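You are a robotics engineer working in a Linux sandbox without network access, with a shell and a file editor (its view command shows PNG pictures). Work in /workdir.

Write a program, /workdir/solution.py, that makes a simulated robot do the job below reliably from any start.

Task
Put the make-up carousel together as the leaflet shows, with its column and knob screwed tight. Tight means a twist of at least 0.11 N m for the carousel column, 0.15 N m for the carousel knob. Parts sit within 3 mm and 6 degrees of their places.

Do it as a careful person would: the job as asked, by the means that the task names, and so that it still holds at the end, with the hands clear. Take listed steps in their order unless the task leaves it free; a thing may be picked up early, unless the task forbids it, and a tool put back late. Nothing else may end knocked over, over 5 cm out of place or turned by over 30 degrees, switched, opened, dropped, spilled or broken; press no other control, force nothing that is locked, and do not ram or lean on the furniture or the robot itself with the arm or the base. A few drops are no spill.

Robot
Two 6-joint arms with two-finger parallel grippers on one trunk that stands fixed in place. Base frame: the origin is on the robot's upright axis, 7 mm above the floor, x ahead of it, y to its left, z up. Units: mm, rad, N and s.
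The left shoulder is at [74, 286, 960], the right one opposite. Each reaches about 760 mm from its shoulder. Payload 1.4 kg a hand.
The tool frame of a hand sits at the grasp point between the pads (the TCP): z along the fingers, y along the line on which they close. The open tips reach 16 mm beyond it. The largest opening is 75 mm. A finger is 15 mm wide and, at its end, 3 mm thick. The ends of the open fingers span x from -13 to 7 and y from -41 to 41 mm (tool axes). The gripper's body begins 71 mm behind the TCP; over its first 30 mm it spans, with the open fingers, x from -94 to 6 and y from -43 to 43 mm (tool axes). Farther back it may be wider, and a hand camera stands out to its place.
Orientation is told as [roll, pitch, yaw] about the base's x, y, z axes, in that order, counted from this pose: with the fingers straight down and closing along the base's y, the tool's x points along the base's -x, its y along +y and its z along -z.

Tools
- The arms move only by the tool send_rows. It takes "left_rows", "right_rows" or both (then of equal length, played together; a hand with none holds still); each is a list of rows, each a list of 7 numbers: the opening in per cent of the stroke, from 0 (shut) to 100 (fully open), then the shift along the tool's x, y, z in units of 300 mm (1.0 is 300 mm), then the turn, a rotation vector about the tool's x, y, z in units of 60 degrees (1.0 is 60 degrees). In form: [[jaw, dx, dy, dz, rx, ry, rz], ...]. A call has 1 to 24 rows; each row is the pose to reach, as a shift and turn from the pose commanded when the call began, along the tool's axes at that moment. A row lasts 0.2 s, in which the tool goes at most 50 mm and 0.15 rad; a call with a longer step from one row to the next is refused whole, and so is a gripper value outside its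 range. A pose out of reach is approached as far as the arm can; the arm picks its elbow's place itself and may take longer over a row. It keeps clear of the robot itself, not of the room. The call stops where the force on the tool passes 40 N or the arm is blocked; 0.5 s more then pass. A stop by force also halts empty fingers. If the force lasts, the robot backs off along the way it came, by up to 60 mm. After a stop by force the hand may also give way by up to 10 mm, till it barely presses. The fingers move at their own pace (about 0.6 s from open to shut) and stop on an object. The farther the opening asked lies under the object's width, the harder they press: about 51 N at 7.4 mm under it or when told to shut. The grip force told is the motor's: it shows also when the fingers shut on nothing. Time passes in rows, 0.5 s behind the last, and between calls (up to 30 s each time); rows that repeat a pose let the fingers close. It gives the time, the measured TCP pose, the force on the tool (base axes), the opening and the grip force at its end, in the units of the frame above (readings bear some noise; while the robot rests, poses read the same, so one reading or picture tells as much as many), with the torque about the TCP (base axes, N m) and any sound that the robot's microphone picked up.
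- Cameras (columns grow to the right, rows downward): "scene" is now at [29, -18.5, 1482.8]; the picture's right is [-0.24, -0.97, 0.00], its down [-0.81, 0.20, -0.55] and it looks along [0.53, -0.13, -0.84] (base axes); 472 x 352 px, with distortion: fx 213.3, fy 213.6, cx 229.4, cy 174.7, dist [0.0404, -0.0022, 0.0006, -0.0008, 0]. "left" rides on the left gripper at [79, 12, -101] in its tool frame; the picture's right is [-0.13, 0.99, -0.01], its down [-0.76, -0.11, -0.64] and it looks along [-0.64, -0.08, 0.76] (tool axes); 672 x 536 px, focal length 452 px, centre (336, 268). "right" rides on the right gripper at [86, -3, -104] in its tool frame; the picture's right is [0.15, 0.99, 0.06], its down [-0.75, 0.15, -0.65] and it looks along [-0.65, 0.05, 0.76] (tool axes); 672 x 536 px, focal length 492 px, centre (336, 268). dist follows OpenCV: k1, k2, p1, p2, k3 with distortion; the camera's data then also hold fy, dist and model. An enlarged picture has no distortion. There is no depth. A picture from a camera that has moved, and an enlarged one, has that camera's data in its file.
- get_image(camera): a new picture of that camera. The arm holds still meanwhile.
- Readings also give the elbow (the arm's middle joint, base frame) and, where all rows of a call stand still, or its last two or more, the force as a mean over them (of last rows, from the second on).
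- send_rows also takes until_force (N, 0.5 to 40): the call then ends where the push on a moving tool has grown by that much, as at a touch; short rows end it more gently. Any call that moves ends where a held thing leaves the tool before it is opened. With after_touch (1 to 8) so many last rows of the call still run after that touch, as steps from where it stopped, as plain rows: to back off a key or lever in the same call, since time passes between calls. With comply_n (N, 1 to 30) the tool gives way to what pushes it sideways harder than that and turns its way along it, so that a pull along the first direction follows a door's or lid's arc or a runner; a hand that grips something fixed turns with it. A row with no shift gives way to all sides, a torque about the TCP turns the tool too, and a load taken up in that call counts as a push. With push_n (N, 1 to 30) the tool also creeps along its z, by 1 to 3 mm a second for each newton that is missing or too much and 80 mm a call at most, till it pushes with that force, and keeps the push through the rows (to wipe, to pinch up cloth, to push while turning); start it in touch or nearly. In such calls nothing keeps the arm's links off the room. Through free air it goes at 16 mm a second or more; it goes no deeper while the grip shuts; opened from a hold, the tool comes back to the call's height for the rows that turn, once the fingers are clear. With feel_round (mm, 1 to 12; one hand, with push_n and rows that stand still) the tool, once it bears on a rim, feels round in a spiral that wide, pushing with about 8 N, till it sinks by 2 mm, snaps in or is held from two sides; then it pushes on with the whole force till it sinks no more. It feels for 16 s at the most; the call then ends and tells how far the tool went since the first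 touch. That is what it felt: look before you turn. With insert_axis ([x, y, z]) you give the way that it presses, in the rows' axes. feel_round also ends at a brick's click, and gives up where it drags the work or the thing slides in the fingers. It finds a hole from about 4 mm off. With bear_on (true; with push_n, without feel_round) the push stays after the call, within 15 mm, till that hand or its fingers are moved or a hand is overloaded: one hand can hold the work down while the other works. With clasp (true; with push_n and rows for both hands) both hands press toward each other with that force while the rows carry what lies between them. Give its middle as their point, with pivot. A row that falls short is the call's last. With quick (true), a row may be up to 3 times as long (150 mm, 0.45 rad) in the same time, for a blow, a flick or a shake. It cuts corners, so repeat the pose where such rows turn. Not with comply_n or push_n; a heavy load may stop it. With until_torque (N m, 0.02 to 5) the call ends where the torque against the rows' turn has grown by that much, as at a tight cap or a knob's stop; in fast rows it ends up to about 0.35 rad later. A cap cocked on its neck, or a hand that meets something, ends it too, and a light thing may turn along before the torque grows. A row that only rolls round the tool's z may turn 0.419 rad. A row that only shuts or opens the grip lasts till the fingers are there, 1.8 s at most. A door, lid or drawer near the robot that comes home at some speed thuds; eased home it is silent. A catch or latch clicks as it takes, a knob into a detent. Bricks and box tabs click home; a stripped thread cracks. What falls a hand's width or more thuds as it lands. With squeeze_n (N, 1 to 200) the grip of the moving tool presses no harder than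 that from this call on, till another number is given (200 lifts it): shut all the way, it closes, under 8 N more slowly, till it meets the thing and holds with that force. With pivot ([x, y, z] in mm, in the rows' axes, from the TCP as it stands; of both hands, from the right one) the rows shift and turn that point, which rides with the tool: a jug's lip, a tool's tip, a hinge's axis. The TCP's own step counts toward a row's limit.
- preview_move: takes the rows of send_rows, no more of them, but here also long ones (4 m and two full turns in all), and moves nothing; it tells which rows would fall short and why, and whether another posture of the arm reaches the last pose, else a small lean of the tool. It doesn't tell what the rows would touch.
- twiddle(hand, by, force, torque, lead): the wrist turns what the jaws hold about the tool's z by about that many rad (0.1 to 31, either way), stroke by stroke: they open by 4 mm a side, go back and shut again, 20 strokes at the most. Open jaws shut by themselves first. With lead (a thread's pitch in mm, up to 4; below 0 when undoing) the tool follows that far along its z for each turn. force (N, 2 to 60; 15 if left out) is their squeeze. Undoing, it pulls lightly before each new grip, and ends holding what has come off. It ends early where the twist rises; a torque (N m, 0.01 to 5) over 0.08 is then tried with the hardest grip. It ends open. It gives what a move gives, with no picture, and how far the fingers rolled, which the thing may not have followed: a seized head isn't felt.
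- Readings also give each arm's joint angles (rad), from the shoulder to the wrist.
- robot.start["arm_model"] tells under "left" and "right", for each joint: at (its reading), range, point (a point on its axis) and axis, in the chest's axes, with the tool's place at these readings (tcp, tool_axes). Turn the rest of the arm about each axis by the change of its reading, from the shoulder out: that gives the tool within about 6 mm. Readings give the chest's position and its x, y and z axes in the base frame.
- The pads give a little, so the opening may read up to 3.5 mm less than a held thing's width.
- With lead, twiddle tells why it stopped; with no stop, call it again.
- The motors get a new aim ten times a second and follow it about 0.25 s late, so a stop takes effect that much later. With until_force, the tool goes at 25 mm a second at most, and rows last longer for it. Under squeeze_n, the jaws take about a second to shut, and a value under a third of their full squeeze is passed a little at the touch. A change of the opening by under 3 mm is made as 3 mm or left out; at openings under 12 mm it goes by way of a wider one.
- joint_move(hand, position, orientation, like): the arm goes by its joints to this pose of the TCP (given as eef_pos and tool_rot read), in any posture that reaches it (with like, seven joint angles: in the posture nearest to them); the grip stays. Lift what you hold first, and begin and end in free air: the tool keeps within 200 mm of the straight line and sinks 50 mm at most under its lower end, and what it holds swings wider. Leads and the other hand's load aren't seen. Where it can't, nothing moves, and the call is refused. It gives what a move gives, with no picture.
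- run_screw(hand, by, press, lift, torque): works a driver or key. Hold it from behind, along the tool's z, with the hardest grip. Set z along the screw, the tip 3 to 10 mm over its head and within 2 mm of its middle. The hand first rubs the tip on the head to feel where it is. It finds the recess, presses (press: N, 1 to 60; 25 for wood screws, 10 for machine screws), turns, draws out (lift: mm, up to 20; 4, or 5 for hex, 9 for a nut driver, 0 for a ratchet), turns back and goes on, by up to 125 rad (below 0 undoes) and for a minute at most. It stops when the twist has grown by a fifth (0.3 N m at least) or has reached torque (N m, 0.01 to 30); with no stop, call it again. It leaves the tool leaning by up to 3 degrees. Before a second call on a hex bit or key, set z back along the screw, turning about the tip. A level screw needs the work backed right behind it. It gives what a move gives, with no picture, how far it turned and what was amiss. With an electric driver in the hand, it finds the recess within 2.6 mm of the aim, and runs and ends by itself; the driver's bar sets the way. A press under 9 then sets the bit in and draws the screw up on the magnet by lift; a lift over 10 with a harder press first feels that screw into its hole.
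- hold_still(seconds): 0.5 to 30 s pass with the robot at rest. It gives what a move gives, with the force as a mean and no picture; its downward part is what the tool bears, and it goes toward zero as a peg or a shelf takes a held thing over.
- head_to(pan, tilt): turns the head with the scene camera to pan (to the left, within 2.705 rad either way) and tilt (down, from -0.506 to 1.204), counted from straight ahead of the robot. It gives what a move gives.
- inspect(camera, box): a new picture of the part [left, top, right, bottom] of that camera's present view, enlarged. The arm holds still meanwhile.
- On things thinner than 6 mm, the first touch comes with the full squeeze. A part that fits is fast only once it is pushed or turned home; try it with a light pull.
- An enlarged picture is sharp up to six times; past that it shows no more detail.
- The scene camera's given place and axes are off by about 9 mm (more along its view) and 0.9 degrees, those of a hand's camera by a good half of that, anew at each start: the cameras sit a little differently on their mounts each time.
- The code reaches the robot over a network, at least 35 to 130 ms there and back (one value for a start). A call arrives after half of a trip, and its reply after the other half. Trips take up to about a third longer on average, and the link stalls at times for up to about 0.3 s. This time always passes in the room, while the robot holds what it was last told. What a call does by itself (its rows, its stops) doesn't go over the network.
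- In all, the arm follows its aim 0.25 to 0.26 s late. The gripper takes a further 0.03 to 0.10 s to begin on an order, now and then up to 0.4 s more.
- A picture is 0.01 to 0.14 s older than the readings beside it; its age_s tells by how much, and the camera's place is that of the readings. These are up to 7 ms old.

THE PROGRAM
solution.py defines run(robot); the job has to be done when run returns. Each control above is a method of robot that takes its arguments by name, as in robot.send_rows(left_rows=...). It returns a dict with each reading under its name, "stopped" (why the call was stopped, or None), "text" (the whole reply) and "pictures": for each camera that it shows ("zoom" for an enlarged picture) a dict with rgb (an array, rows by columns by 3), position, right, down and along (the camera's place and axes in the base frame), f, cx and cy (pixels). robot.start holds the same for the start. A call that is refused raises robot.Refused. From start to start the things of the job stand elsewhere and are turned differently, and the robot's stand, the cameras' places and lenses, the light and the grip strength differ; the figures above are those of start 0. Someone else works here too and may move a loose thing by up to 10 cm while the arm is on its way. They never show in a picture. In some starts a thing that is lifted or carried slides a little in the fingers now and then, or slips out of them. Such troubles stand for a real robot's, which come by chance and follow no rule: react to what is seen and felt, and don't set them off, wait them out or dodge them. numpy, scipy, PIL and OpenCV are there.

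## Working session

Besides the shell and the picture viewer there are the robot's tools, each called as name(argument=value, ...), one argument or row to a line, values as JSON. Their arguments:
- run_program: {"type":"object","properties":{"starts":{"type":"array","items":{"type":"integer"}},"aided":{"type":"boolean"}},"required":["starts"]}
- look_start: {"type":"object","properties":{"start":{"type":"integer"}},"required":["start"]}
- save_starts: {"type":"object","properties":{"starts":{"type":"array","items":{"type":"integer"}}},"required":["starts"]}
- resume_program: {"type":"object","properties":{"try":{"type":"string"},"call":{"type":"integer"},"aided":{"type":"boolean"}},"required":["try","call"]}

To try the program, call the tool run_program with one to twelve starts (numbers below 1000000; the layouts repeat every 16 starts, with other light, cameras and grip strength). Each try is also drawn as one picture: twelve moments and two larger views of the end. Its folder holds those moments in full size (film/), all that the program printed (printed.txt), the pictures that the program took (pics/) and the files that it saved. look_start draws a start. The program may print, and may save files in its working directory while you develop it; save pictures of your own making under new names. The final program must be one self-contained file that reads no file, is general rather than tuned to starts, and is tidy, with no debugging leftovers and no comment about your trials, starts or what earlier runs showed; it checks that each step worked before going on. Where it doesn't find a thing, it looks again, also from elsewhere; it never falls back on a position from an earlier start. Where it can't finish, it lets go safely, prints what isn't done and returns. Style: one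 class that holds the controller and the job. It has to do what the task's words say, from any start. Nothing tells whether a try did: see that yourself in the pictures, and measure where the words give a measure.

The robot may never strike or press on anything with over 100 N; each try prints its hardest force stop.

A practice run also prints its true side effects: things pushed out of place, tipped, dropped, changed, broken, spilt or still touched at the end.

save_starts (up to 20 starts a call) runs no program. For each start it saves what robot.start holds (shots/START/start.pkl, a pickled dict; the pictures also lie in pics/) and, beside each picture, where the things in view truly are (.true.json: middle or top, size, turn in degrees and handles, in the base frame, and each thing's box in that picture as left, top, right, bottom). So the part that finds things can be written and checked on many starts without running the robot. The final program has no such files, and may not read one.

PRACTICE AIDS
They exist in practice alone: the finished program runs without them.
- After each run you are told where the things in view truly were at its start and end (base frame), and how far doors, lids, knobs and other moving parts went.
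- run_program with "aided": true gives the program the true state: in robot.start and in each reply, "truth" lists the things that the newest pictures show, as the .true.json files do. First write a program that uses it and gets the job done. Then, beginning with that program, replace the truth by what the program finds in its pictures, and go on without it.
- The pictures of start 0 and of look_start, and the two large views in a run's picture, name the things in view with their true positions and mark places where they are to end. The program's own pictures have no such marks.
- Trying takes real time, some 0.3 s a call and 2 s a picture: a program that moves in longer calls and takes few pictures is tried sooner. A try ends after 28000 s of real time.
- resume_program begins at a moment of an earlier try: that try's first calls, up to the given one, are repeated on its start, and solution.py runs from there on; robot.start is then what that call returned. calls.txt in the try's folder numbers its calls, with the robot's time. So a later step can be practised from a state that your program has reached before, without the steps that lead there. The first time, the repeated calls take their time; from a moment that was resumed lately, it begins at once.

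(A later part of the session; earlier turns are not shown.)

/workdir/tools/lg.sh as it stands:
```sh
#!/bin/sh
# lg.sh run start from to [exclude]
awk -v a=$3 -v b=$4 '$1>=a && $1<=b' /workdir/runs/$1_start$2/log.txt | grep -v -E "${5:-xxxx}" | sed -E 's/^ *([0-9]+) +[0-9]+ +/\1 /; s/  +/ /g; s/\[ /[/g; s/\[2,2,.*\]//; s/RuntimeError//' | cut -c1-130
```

View /workdir/tmp/a.png

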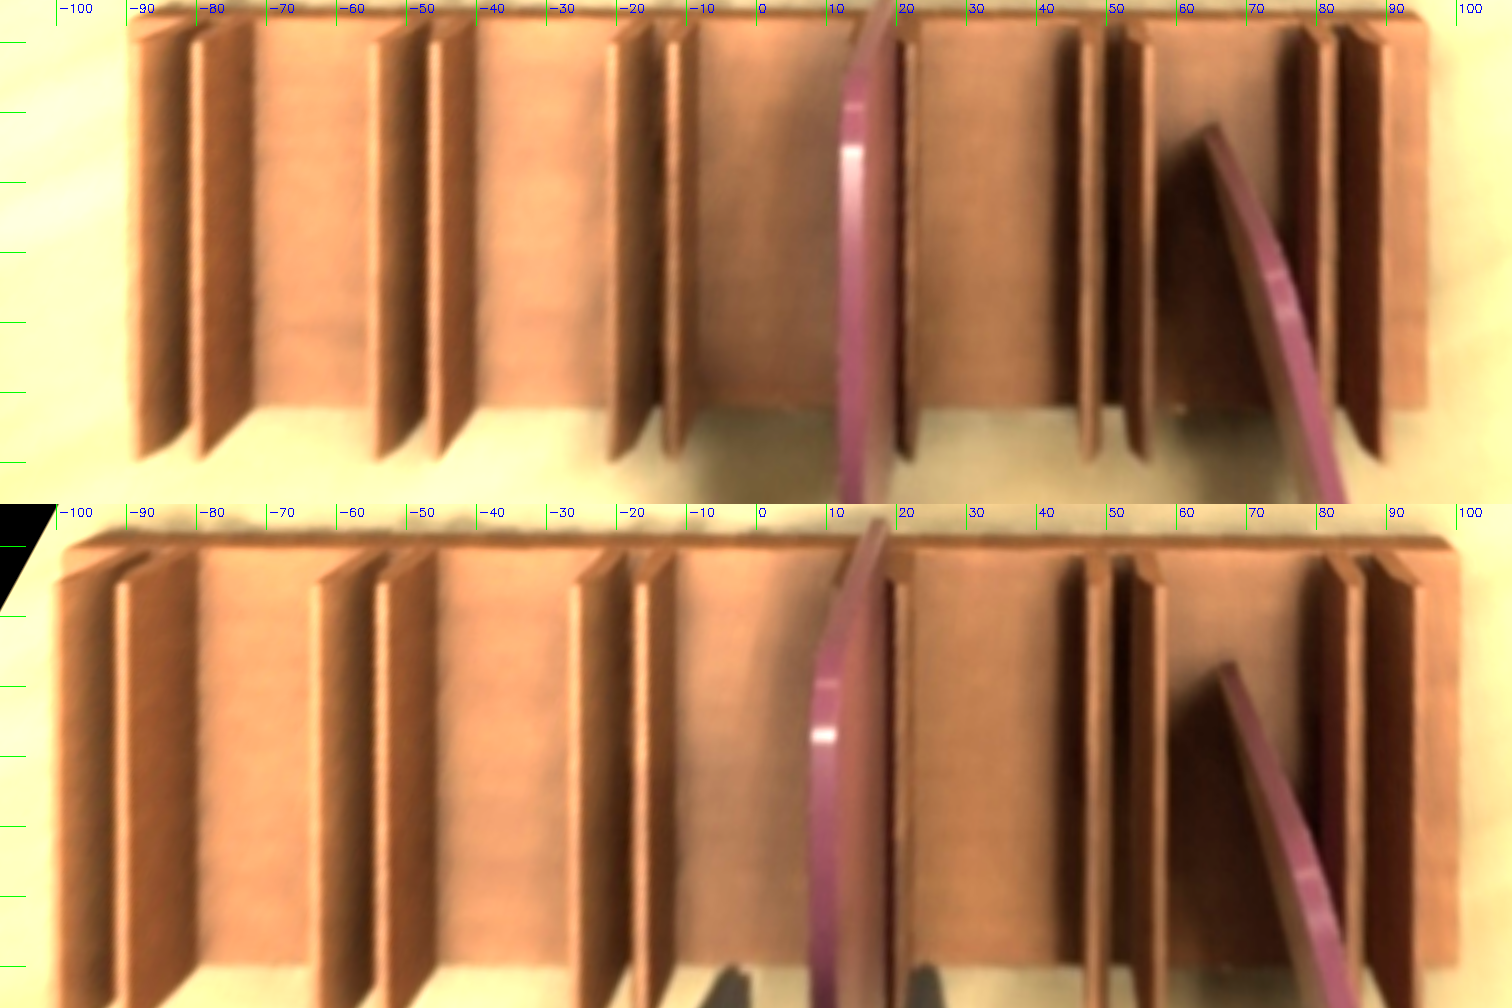

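```bash
cd /workdir && tools/lg.sh 017 10 574 648 'PRINT|survey|recover|take|lay_on' | cut -c1-90| head -32; tools/lg.sh 017 11 675 1100 | grep -v jaw | cut -c1-80 | sed -n '1,32p;150,156p'; tools/lg.sh 017 1 222 258 'settled' | cut -c1-100 | head -20
```

```text
575 look r 1.0 low68 div53 div57 div61 div51 div57 col65 cup55(0.7,3d) cup56
575 check_seat column right
575 offset sits [-0.3 -0.1 1.1 -0. 0.1 -0. ]
575 CHECKPOINT screw ('column',) True cpu 41
575 pick upper tier view #2
576 reach_for right upper tier [-70. -7.7 19.9] 17.37
578 look r 1.4 upp76(15.7,1d) kno50(23.0,1d)
578 RAISE ('the upper tier has moved')
586 look H low71 div65 div50 div68 div63 div69 div58 col64 upp!26 kno59(23.7,1d) cup72 cup
586 pick upper tier view #2
587 reach_for right upper tier [-69.6 10.7 19.9] 17.37
589 look r 0.9 upp65(18.4,1d)
589 RAISE ('the upper tier has moved')
597 look H low72 div64 div53 div69 div64 div69 div60 col63 upp!28 kno68 cup73 cup55
597 pick upper tier view #2
598 reach_for right upper tier [-69.6 10.7 19.9] 17.37
600 look r 0.9 upp66(17.9,1d)
600 RAISE ('the upper tier has moved')
608 look H low72 div65 div52 div66 div65 div69 div60 col62 upp68(17.6,1d) kno68 cup72 cup5
608 pick upper tier view #2
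609 reach_for right upper tier [-69.6 10.7 19.9] 17.37
611 look r 0.4 upp70(16.7,1d)
611 RAISE ('the upper tier has moved')
619 look H low72 div64 div52 div68 div63 div69 div58 col60 upp68(15.7,1d) kno67 cup73 cup5
619 tow upper tier
620 reach_for right upper tier [-21.3 -37.1 19. ] 0
622 look r 1.2 upp72(9.7,0d)
624 settled 1 [0.7 1.2 -0.2] 0.4d lag [1. -2. -4.] room 0.17
625 look r 1.2 upp61(3.2,0d)
629 settled 3 [-0. -0.7 0.9] 0.3d lag [-6. -4. -9.] room 0.15
631 jaw 0.0 42.0
634 jaw 0.0 42.2
675 offset insert [1.8 -1.9 12.4 -1.3 -0.9 0.6]
675 wiggle right 3
676 offset insert [2.5 -2.4 12.5 -1.8 -1.2 0.7]
676 wiggle right 6
677 offset insert [1.5 -1. 8.4 -1. -0.8 0.5]
677 offset lay_on [1.5 -1. 8.4 -1. -0.8 0.5]
678 offset lay_on [2.2 -1.3 7.8 -1.3 -1.2 0.6]
678 wiggle right 4
679 let_go knob [485.2 -38.1 165.3]  lower tier
684 look r 0.0 
684 check_seat knob right 5
685 look H div58 upp66 cup67
687 look r 1.3 low54 div54 div42 upp63 kno53(1.5,1d) cup55(2.4,14d)
687 offset sits [-0.1 -0.6 6.4 1.1 -0.8 -0. ]
687 CHECKPOINT lay_on ('knob',) True cpu 51
687 screw knob
688 reach_for left divider [30.8 -0. 40.5] 20 40
690 look l 0.3 div48 div!47 div58 col56
692 settled 1 [0.6 -1.5 0.4] 0.7d lag [-6. -2. -9.] room 0.52
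693 look l 2.6 div57 cup62(2.2,0d)
694 look H div49
695 settled 0 [-0.8 -0.5 0.3] 0.3d lag [-5. -1. -9.] room 0.52
696 run_down right knob
696 reach_for right knob [-4.2 -1.7 38.9] 47.65 40
699 look r 0.3 upp!35 kno51(3.1,0d) cup55(1.4,0d)
702 settled 2 [2.4 -1.1 -0. ] 1.0d lag [0. 5. 49.] room -0.01
703 look r 0.4 upp!33 kno52 cup54
705 settled 1 [0.9 -0.3 -0.7] 0.6d lag [-1. 6. 49.] room 0.06
705 settled 0 [0.9 -0.3 2.5] 0.6d lag [-1. 6. 49.] room 0.06
707 sweep 2 0.1 35.6 [0. 2. 1.] 
708 sweep 15 0.07 8.9 [9. -6. -29.] 
711 sweep 18 -0.07 0.0 [2. 9. -32.] 
1038 sweep 2 0.02 34.7 [5. 4. -5.] 
1039 sweep 15 0.14 9.0 [8. -4. -20.] 
1042 sweep 18 -0.1 0.7 [0. 10. -26.] 
1046 settled 4 [0.9 -2.1 -0.1] 0.6d lag [0. 5. 51.] room 0.16
1048 sweep 2 0.03 32.8 [4. 2. -1.] 
1049 sweep 15 0.21 10.8 [12. -6. -21.] 
1052 sweep 18 -0.09 0.1 [2. 10. -26.] 
223 jaw 0.0 41.4
226 jaw 0.0 40.5
227 survey
234 look H foo63 rin66 low69(21.2,2d) div80 div78 div79 div75 div76 div66 col75 upp75 kno61 cup67 cu
234 tow lower tier
234 reach_for right lower tier [5.1 -67.2 21.8] 0
237 look r 0.9 low57
242 look r 1.5 low50(2.1,0d)
245 jaw 0.0 36.3
248 jaw 0.0 36.7
249 survey
257 look H foo64 rin66 low67(19.8,2d) div80 div78 div79 div76 div74 div66 col75 upp76 kno61 cup67 cu
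257 RAISE ('no grip brings the lower tier to its place')
257 PRINT Trouble: no grip brings the lower tier to its place.
257 recover
257 survey
```

```bash
cd /workdir && wc -l src/*.py tools/*.py
```

```text
   464 src/a_geometry.py
   223 src/b_vision.py
   517 src/c_estimate.py
   198 src/d_motion.py
   254 src/e_handling.py
   288 src/f_job.py
    65 tools/carve.py
  1944 tools/core.py
    83 tools/dev.py
     3 tools/devsol.py
    22 tools/ed.py
    18 tools/fing1.py
    48 tools/fing2.py
    20 tools/geo1.py
   103 tools/geo2.py
    17 tools/geo3.py
    49 tools/geo4.py
    31 tools/k1.py
    50 tools/k2.py
    25 tools/kin1.py
    56 tools/kin2.py
     5 tools/kin3.py
    15 tools/mont.py
    47 tools/off.py
    14 tools/st.py
    10 tools/t1.py
    25 tools/t2.py
    18 tools/t3.py
    26 tools/t4.py
    23 tools/t5.py
    22 tools/truth.py
    65 tools/vis.py
    75 tools/xlib.py
  4823 total
```

```bash
cd /workdir && cat src/a_geometry.py
```

```text
"""Put the make-up carousel together with two soft arms and three cameras.

One Kalman filter holds the errors of the arms and cameras, the table's height,
the parts' scale and every part's pose. It is fed by fitting the parts' outlines
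to the edges in the pictures. Grips and paths are chosen by reach and clearance.

Lengths are in mm, angles in rad. Poses are 4x4 matrices; twists are
(shift, turn). The world frame is the base frame raised to the table top.
"""
import itertools
from types import SimpleNamespace as Record

import cv2
import numpy as np
from scipy.spatial.distance import cdist
from scipy.spatial.transform import Rotation

DEG = np.pi / 180
UP = np.array([0.0, 0.0, 1.0])


# ---------------------------------------------------------------- rigid motions

def shift(x=0.0, y=0.0, z=0.0):
    """Translations; the arguments may be arrays."""
    offset = np.stack(np.broadcast_arrays(x, y, z), -1)
    out = np.tile(np.eye(4), offset.shape[:-1] + (1, 1))
    out[..., :3, 3] = offset
    return out


def turn(axis, angle):
    """Rotations about the axis 'x', 'y' or 'z'; the angle may be an array."""
    i, j = {"x": (1, 2), "y": (2, 0), "z": (0, 1)}[axis]
    out = np.tile(np.eye(4), np.shape(angle) + (1, 1))
    out[..., i, i] = out[..., j, j] = np.cos(angle)
    out[..., j, i] = np.sin(angle)
    out[..., i, j] = -np.sin(angle)
    return out


def inverse(pose):
    return np.linalg.inv(pose)


def apply(pose, points):
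    """The points (n, 3) as moved by each of the poses."""
    return points @ np.swapaxes(pose[..., :3, :3], -1, -2) + pose[..., None, :3, 3]


def length(vectors):
    return np.sqrt(np.einsum("...i,...i->...", vectors, vectors))


def unit(vectors):
    return vectors / (length(vectors)[..., None] + 1e-12)


def wrap(angle, period=2 * np.pi):
    return (angle + period / 2) % period - period / 2


def motion(twist):
    """The screw motions that twists (..., 6) stand for."""
    twist = np.asarray(twist, float)
    v, w = twist[..., :3], twist[..., 3:]
    angle = np.maximum(length(w), 1e-4)[..., None]
    across = np.cross(w, v)
    offset = (v + across * (1 - np.cos(angle)) / angle ** 2
              + np.cross(w, across) * (angle - np.sin(angle)) / angle ** 3)
    out = shift(*np.moveaxis(offset, -1, 0))
    out[..., :3, :3] = Rotation.from_rotvec(w.copy()).as_matrix()
    return out


def turn_vector(pose):
    return Rotation.from_matrix(pose[..., :3, :3].copy()).as_rotvec()


def adjoint(pose):
    """Carries twists from the pose's own frame to the frame it is given in."""
    out = np.zeros((6, 6))
    out[:3, :3] = out[3:, 3:] = pose[:3, :3]
    out[:3, 3:] = np.cross(pose[:3, 3], pose[:3, :3].T).T
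    return out


def swing(source, target, point):
    """The least rotation about a point that lays one direction on another."""
    axis = np.cross(source, target)
    w = unit(axis) * np.arctan2(length(axis), np.dot(source, target))
    return shift(*point) @ motion(np.r_[0, 0, 0, w]) @ shift(*-point)


def spins(count):
    """So many even turns about the z axis."""
    return turn("z", np.arange(count) * 2 * np.pi / count)


def heading(pose):
    return np.arctan2(pose[..., 1, 0], pose[..., 0, 0])


def straight(start, end, count):
    """Poses on the straight way from start (left out) to end."""
    share = np.arange(1, count + 1)[:, None] / count
    out = start @ motion(share * np.r_[0, 0, 0, turn_vector(inverse(start) @ end)])
    out[:, :3, 3] += share * (end - start)[:3, 3]
    return out


def grid(*axes):
    """All combinations of the axes' values, as one flat array for each axis."""
    return [a.ravel() for a in np.meshgrid(*axes, indexing="ij")]


# ---------------------------------------------------------------- arms and hands

JOINT_AXES = "zyyyxz"
UPPER_ARM, FOREARM, WRIST = 264.0, 252.3, 74.0
LINKS = [shift(), shift(x=20), shift(z=UPPER_ARM), shift(z=FOREARM), shift(z=WRIST), shift()]
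TOOL = shift(44, 0, 166.6)
TOOL_DOWN = turn("y", np.pi)
JOINT_LOW = np.array([-2.5, -1.53, 0.2, -1.29, -1.53, -2.05])
JOINT_HIGH = np.array([2.5, 2.05, 2.81, 1.77, 1.53, 2.05])
JOINT_USUAL = np.array([0, 0.5, 1.26, 0.74, 0, 0])
LINK_WEIGHTS = np.array([13.7, 9.8, 7.8, 5.9])
STIFFNESS = np.array([80, 80, 80, 10, 10, 10])
STROKE = 74.9

# A finger's outline in the hand camera: tool axes, y counted from its pad.
FINGER_OUTSIDE = np.array([(6.2, 21.1, -44), (6, 7.6, -11.5), (5.8, 2.9, 15.5)])
FINGER_BACK = np.array([(6, 0.1, 16), (-5, 0, 16), (-17.7, 0.1, 2.1), (-48.5, 2.1, -32)])

# Spread of each joint's reading error, by term: offset, gain, sine and cosine of
# twice the angle, sag for each N m, and play.
JOINT_ERRORS = 0.01 * np.array([
    [0.7, 0.15, 0.07, 0.07, 0.00, 0.18],
    [0.8, 0.20, 0.07, 0.07, 0.07, 0.00],
    [0.5, 0.30, 0.07, 0.07, 0.08, 0.00],
    [5.0, 0.15, 0.07, 0.07, 0.60, 0.12],
    [3.0, 0.40, 0.25, 0.25, 1.50, 0.10],
    [5.0, 0.10, 0.05, 0.05, 0.00, 0.05]])
# Spread of the errors in the arm's build: (joint, twist component, spread).
BUILD_ERRORS = [(0, 0, 11), (0, 1, 4), (0, 2, 4), (0, 3, 0.003), (0, 4, 0.016), (1, 0, 1),
                (1, 1, 0.5), (2, 2, 0.7), (2, 5, 0.004), (3, 2, 0.7), (5, 2, 1), (5, 4, 0.002)]
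# Spread of the tool's twist that these errors leave unexplained.
DRIFT = np.array([0.45, 0.45, 0.45, 0.0017, 0.0017, 0.0017])


def read_pose(reply, name):
    """An arm's tool pose in the base frame, as its motors tell it."""
    out = shift(*reply[name + "_eef_pos"])
    out[:3, :3] = Rotation.from_euler("xyz", reply[name + "_tool_rot"]).as_matrix()
    return out @ TOOL_DOWN


def joint_frames(base, joints):
    """The frames of an arm's six joints and of its tool, for joints (..., 6)."""
    frames = [base]
    for k, axis in enumerate(JOINT_AXES):
        frames.append(frames[-1] @ LINKS[k] @ turn(axis, joints[..., k]))
    return frames[1:] + [frames[-1] @ TOOL]


def joints_for(base, tool):
    """The joint angles for tool poses; out of reach, the elbow's is below zero."""
    wrist = inverse(base) @ tool @ inverse(TOOL)
    yaw = np.arctan2(wrist[..., 1, 3], wrist[..., 0, 3])
    wrist = turn("z", -yaw) @ wrist
    pitch = np.arctan2(wrist[..., 0, 2], wrist[..., 2, 2]) % (2 * np.pi)
    out = wrist[..., 0, 3] - LINKS[1][0, 3] - WRIST * np.sin(pitch)
    up = wrist[..., 2, 3] - WRIST * np.cos(pitch)
    cosine = (out ** 2 + up ** 2 - UPPER_ARM ** 2 - FOREARM ** 2) / (2 * UPPER_ARM * FOREARM)
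    elbow = np.arccos(np.clip(cosine, -1, 1)) - np.maximum(cosine - 1, 0)
    shoulder = np.arctan2(out, up) - np.arctan2(FOREARM * np.sin(elbow),
                                                UPPER_ARM + FOREARM * np.cos(elbow))
    return np.stack([yaw, shoulder, elbow, pitch - shoulder - elbow,
                     -np.arcsin(np.clip(wrist[..., 1, 2], -1, 1)),
                     np.arctan2(wrist[..., 1, 0], wrist[..., 1, 1])], -1)


def joint_room(joints):
    """How far the tightest joint is from its limit."""
    return np.minimum(joints - JOINT_LOW, JOINT_HIGH - joints).min(-1)


def error_twists(frames, joints, directions):
    """For each joint, the twists that unit errors give the arm beyond it."""
    points = [frame[:3, 3] for frame in frames]
    centres = np.array([(points[1] + points[2]) / 2, (points[2] + points[3]) / 2,
                        points[4], points[5] + 57 * frames[5][:3, 2]])
    width = JOINT_ERRORS.shape[1]
    twists = np.zeros((6, 6, JOINT_ERRORS.size + len(BUILD_ERRORS)))
    for k, (axis, first) in enumerate(zip(JOINT_AXES, (0, 0, 1, 2, 3, 3))):
        carry = adjoint(frames[k] @ turn(axis, -joints[k]))
        screw = carry[:, 3 + "xyz".index(axis)]
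        lever = LINK_WEIGHTS[first:] @ (centres[first:] - points[k]) / 1000
        q = joints[k] - JOINT_USUAL[k]
        load = lever[0] * screw[4] - lever[1] * screw[3]
        terms = [1, q, np.sin(2 * q), np.cos(2 * q), load,
                 np.clip(load / 0.05 - directions[k], -1, 1)]
        twists[k, :, k * width:(k + 1) * width] = np.outer(screw, JOINT_ERRORS[k] * terms)
        for i, (joint, component, spread) in enumerate(BUILD_ERRORS, JOINT_ERRORS.size):
            if joint == k:
                twists[k, :, i] = carry[:, component] * spread
    return twists


def hand_balls(opening, camera):
    """Balls (x, y, z, radius) that fill the hand, in tool axes."""
    balls = []
    for z, thickness, back, count in (
            (14.4, 3.2, -6.5, 4), (11, 3.7, -10, 4), (7, 4.4, -13, 4), (2.5, 5.2, -17.5, 4),
            (-3, 6.1, -22, 4), (-9, 7.2, -28, 4), (-16, 9.5, -34, 4), (-24, 12.8, -41, 4),
            (-34, 17, -52, 3), (-46, 22, -78, 4), (-62, 34, -94, 4)):
        radius = thickness / 2
        for x, side in zip(*grid(np.linspace(6.5 - radius, back + radius, count), (1, -1))):
            balls.append((x, side * (opening / 2 + radius), z, radius))
    balls += [(x, y, -73, 23) for x, y in zip(*grid((-76, -43, -11), (-29, 0, 29)))]
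    balls += [(-44, 0, -108, 33), (-44, 0, -135, 36), (-44, 0, -167, 42)]
    balls += [(x, camera[1] * x / 80, -124, 11) for x in (0, 20, 40, 60)]
    balls += [(camera[0] + 5, camera[1], camera[2] - 18, 18)]
    return np.array(balls, float)


def arm_balls(frames):
    """Balls (x, y, z, radius) along an arm's links."""
    points = [frame[..., :3, 3] for frame in frames]
    centres = np.stack([points[k] + (points[k + 1] - points[k]) * share
                        for k in (1, 2) for share in np.linspace(1 / 6, 1, 6)], -2)
    return np.concatenate([centres, np.full(centres.shape[:-1] + (1,), 45.0)], -1)


def backed_off(hand, distance):
    """Hand poses, moved as steeply up as they can be square to their line of closing."""
    closing = hand[..., :3, 1]
    out = hand.copy()
    out[..., :3, 3] += distance * unit(UP - closing * closing[..., 2:])
    return out


def lean_costs(hands):
    """How awkward hand poses are for leaning, above all along their line of closing."""
    return 1 + hands[..., 2, 2] + 4 * hands[..., 2, 1] ** 2


def move_balls(pose, balls):
    centres = apply(pose, balls[:, :3])
    return np.concatenate([centres, np.broadcast_to(balls[:, 3:], centres.shape[:-1] + (1,))], -1)


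# ---------------------------------------------------------------- the parts

def segment_edge(start, end, spacing=3.0):
    """Edge points (x, y, z, direction) along a straight edge."""
    start, end = np.array(start, float), np.array(end, float)
    count = max(2, int(length(end - start) / spacing))
    share = (np.arange(count)[:, None] + 0.5) / count
    return np.c_[start + share * (end - start), np.tile(unit(end - start), (count, 1))]


def circle_edge(radius, z, x=0.0):
    """Edge points (x, y, z, direction) along a level circle."""
    a = np.linspace(0, 2 * np.pi, int(9 * np.sqrt(radius)), endpoint=False)
    return np.c_[x + radius * np.cos(a), radius * np.sin(a), z + 0 * a,
                 -np.sin(a), np.cos(a), 0 * a]


def all_round(edges, fold):
    """The edge points, repeated evenly round the z axis."""
    both = np.vstack(edges).reshape(-1, 3)
    return apply(spins(fold), both).reshape(-1, 6)


def outline(shape, eye, marked):
    """A part's edge points (x, y, z, direction) for an eye in its own frame."""
    edges = [shape.edges if marked else shape.edges[shape.marks:]]
    bearing, distance = np.arctan2(eye[1], eye[0]), np.hypot(eye[0], eye[1])
    for r0, z0, r1, z1 in shape.walls:
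        cosine = (r0 + (eye[2] - z0) * (r1 - r0) / (z1 - z0)) / distance
        if abs(cosine) < 1:
            for a in bearing + np.arccos(cosine) * np.array([1, -1]):
                edges.append(segment_edge((r0 * np.cos(a), r0 * np.sin(a), z0),
                                          (r1 * np.cos(a), r1 * np.sin(a), z1), 2))
    return np.vstack(edges)


def in_boxes(shape, points):
    """The points (n, 3) in the frame of each of a part's boxes: (boxes, n, 3)."""
    return points @ turn("z", shape.boxes[:, 0])[:, :3, :3]


def distance_to(shape, points):
    """Signed distance of points (n, 3) from a part, in its own frame."""
    distance = np.full(len(points), np.inf)
    for x, y, inner, outer, bottom, top in shape.tubes:
        radius = np.hypot(points[:, 0] - x, points[:, 1] - y)
        across = np.maximum(radius - outer, inner - radius) if inner else radius - outer
        along = np.maximum(points[:, 2] - top, bottom - points[:, 2])
        distance = np.minimum(distance, np.where(
            (across > 0) & (along > 0), np.hypot(across, along), np.maximum(across, along)))
    for box, local in zip(shape.boxes, in_boxes(shape, points)):
        beyond = np.maximum(box[1:4] - local, local - box[4:])
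        distance = np.minimum(distance,
                              length(np.maximum(beyond, 0)) + np.minimum(beyond.max(1), 0))
    return distance


def hidden_by_part(shape, points, eye, margin):
    """Which of the points a part, grown by margin, hides from the eye."""
    hidden = np.zeros(len(points), bool)
    rays = eye - points + 1e-9
    for x, y, inner, outer, bottom, top in shape.tubes:
        ends = (np.array([[bottom - margin], [top + margin]]) - points[:, 2]) / rays[:, 2]
        first, last = np.sort(np.clip(ends, 0, 1), axis=0)
        start, flat = points[:, :2] - (x, y), rays[:, :2]
        nearest = np.clip(-(start * flat).sum(1) / (flat * flat).sum(1), first, last)
        radii = length(start + np.array([first, last, nearest])[..., None] * flat)
        hidden |= (last > first) & (radii[2] < outer + margin) & (radii.max(0) > inner - margin)
    if len(shape.boxes):
        start, way = in_boxes(shape, points), in_boxes(shape, rays) + 1e-9
        low = (shape.boxes[:, None, 1:4] - margin - start) / way
        high = (shape.boxes[:, None, 4:] + margin - start) / way
        first = np.maximum(np.minimum(low, high).max(2), 0)
        hidden |= (first < np.minimum(np.maximum(low, high).min(2), 1)).any(0)
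    return hidden


def hidden_by_balls(balls, points, eye):
    """Which of the points lie behind one of the balls, seen from the eye."""
    rays, centres = points - eye, balls[:, :3] - eye
    along = unit(rays) @ centres.T
    missed = length(centres) ** 2 - along ** 2
    return ((missed < (balls[:, 3] * 1.1 + 1.5) ** 2) & (along > 30)
            & (along < length(rays)[:, None])).any(1)


def make_shape(colour, tubes=(), boxes=(), circles=(), walls=(), marks=(), fold=1):
    """A part at scale 1, standing on its origin.

    Its body is made of tubes (x, y, inner and outer radius, bottom, top) and of
    boxes (yaw, low corner, high corner). Its outline is made of circles (radius,
    z), of the flanks of round walls (radius and z at both ends), and of marks:
    edges that come fold times round the axis and tell how it is turned.
    """
    tubes, boxes = np.reshape(tubes, (-1, 6)), np.reshape(boxes, (-1, 7))
    marks = all_round(marks, fold) if len(marks) else np.zeros((0, 6))
    edges = np.vstack([marks] + [circle_edge(*circle) for circle in circles])
    radius, height = length(edges[:, :2]).max(), max([*tubes[:, 5], *boxes[:, 6]])
    shape = Record(colour=colour, tubes=tubes, boxes=boxes, edges=edges, marks=len(marks),
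                   walls=walls, fold=fold, radius=radius, height=height)
    points = np.random.default_rng(0).uniform((-radius, -radius, 0), (radius, radius, height),
                                              (4000, 3))
    shape.inside = points[distance_to(shape, points) < -0.5][:60]
    shape.pieces = [np.vstack([circle_edge(outer, z)[:, :3] for z in heights]) + (x, y, 0)
                    for x, y, _, outer, *heights in tubes] or [edges[:, :3]]
    return shape


def rib_edges():
    edges = []
    for side, (root, end) in itertools.product((1, -1), ((20, 27), (91, 84))):
        edges.append(segment_edge((root, side * 5.25, 28), (end, side * 5.25, 28), 2.3))
        edges += [segment_edge((end, side * y, 4), (end, side * y, z), 5)
                  for y, z in ((5.15, 28), (1.75, 24))]
    return edges


def divider_edges():
    corners = [(-35, 0), (-35, 44), (-34.2, 47), (-32, 49.2), (-29, 50)]
    corners += [(-x, z) for x, z in corners[::-1]]
    return [segment_edge((a[0], 1.5, a[1]), (b[0], 1.5, b[1]))
            for a, b in zip(corners, corners[1:] + corners[:1])]


SEAT_OFFSET = 47.0
SLOT_OFFSET = 55.5
SEATS = spins(3) @ shift(SEAT_OFFSET, 0, 4)
SLOTS = spins(6) @ shift(SLOT_OFFSET, 0, 4)
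SHAPES = {
    "foot": make_shape(
        "pale", tubes=[(0, 0, 0, 72, 0, 8), (0, 0, 0, 66, 8, 14), (0, 0, 0, 8, 13, 45),
                       (0, 0, 0, 5.4, 44, 48)],
        circles=[(72, 0), (72, 8), (66, 14), (5.4, 48)], walls=[(8, 16, 8, 44)]),
    "ring": make_shape(
        "pale", tubes=[(0, 0, 8.5, 24, 0, 11)], circles=[(24, 11), (8.5, 11), (8.5, 0)]),
    "lower tier": make_shape(
        "pink", tubes=[(0, 0, 0, 94, 0, 4), (0, 0, 91, 94, 0, 28), (0, 0, 0, 20, 0, 36),
                       (0, 0, 0, 4, 35, 48)],
        boxes=[(k * 60 * DEG, r, y, 4, r + 7, y + 3.4, 27)
               for k in range(6) for r in (20, 84) for y in (-5.15, 1.75)],
        circles=[(94, 0), (94, 28), (91, 28), (91, 4), (20, 36)], walls=[(4, 37, 4, 46)],
        marks=rib_edges(), fold=6),
    "divider": make_shape(
        "plum", boxes=[(0, -35, -1.5, 0, 35, 1.5, 45), (0, -31, -1.5, 0, 31, 1.5, 50)],
        marks=divider_edges(), fold=2),
    "column": make_shape(
        "gold", tubes=[(0, 0, 0, 15, 0, 6), (0, 0, 0, 12.6, 1, 83), (0, 0, 0, 15, 78, 84),
                       (0, 0, 0, 3.8, 83, 108)],
        circles=[(15, 0), (15, 6), (15, 78), (15, 84), (4, 0)],
        walls=[(15, 0, 15, 6), (12.8, 7, 12.8, 77), (15, 78, 15, 84), (3.8, 85, 3.8, 107)]),
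    "upper tier": make_shape(
        "pink", tubes=[(0, 0, 4.35, 74, 0, 4), (0, 0, 71, 74, 0, 20), (0, 0, 4.35, 15, 0, 10)]
        + [(*seat[:2, 3], 22, 24, 3, 13) for seat in SEATS],
        circles=[(74, 0), (74, 20), (71, 20), (71, 4), (15, 10), (4.35, 10)],
        marks=[circle_edge(24, 13, SEAT_OFFSET), circle_edge(20.6, 4, SEAT_OFFSET)], fold=3),
    "knob": make_shape(
        "gold", tubes=[(0, 0, 0, 12, 0, 3), (0, 0, 0, 8, 1, 41), (0, 0, 0, 13.6, 22, 37)],
        circles=[(12, 0), (13.6, 22), (13.6, 37), (4, 0)],
        walls=[(12, 2.8, 8, 8), (8, 8, 8, 18), (13.65, 22, 13.65, 37)]),
    "cup": make_shape(
        "pale", tubes=[(0, 0, 17.8, 20, 0, 60), (0, 0, 0, 20, 0, 3)],
        circles=[(20, 60), (17.8, 60), (20, 0)], walls=[(20, 0, 20, 60)]),
}
COUNTS = {"divider": 6, "cup": 3}
# The parts that go on the foot, in the leaflet's order: what carries them, their seats on
# it, how high over its seat a part meets what guides it, and how far it is screwed down.
PLACES = {
    "ring": Record(on="foot", seats=shift(z=[14]), mouth=34, thread=0),
    "lower tier": Record(on="foot", seats=shift(z=24.5) @ spins(24)[:4], mouth=23, thread=0),
    "divider": Record(on="lower tier", seats=SLOTS, mouth=24, thread=0),
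    "column": Record(on="lower tier", seats=shift(z=[36]), mouth=12, thread=5),
    "upper tier": Record(on="lower tier", seats=shift(z=120) @ spins(12)[[1, 3]], mouth=24, thread=0),
    "knob": Record(on="lower tier", seats=shift(z=[130]), mouth=14, thread=5),
    "cup": Record(on="upper tier", seats=SEATS, mouth=9, thread=0),
}


def make_grip(contacts, width, opening, squeeze, pad=(-1.5, 10), fold=24, steepest=(-30, 50),
              costs=0):
    """The ways to take a part.

    The pad's point (tool x and z) comes to one of the contacts, whose y axis is
    the line of closing, turned in fold ways round the part. The hand may lean
    about that line within the steepest tilts, in degrees. The costs rank the
    contacts.
    """
    tilts = np.arange(steepest[0], steepest[1] + 1, 10) * DEG
    return Record(contacts=np.reshape(contacts, (-1, 1, 4, 4)), costs=np.reshape(costs, (-1, 1)),
                  width=width, opening=opening, squeeze=squeeze, spins=spins(fold),
                  hands=TOOL_DOWN @ turn("y", -tilts) @ shift(-pad[0], 0, -pad[1]))


GRIPS = {
    "foot": make_grip(shift(z=30), 16, 40, 30),
    "ring": make_grip(shift(z=7), 48, 66, 12, pad=(1.5, 12.5), steepest=(-10, 50)),
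    "lower tier": make_grip(shift(z=18) @ turn("z", 90 * DEG), 54, 70, 30, fold=6),
    "divider": make_grip(shift([0, -20, 20], 0, 35), 3, 15, 20, fold=2, costs=(0, 0.6, 0.6)),
    "column": make_grip(shift(z=[24, 45, 64, 81]), 27, 46, 25, pad=(0, 9), steepest=(-130, 140),
                        costs=(0.1, 0, 0, 0.3)),
    "upper tier": make_grip(spins(24)[:8, None] @ shift(0, 72.5, 14) @ spins(2), 3, 18, 40,
                            pad=(0, 10), fold=3),
    "knob": make_grip(shift(z=30), 27, 46, 25, pad=(0, 9), steepest=(-130, 140)),
    "cup": make_grip(shift(z=45), 40, 58, 8, steepest=(-130, 140)),
}
# Where the fingertips can drag a part along its x axis, and how far they open to get there.
TOWS = {
    "ring": [(0, 0, 13, 0)],
    "lower tier": [(60, 0, 14, 0)],
    "upper tier": [(x, y, 12, 0) for x in (36, 48) for y in (-16, 0, 16)],
    "column": [(0, 0, 12, 62), (0, 0, 6, 42), (0, 0, 98, 18)],
    "knob": [(0, 0, 23, 62), (0, 0, 32, 36), (0, 0, 5, 33), (0, 0, 13, 25)],
}
```

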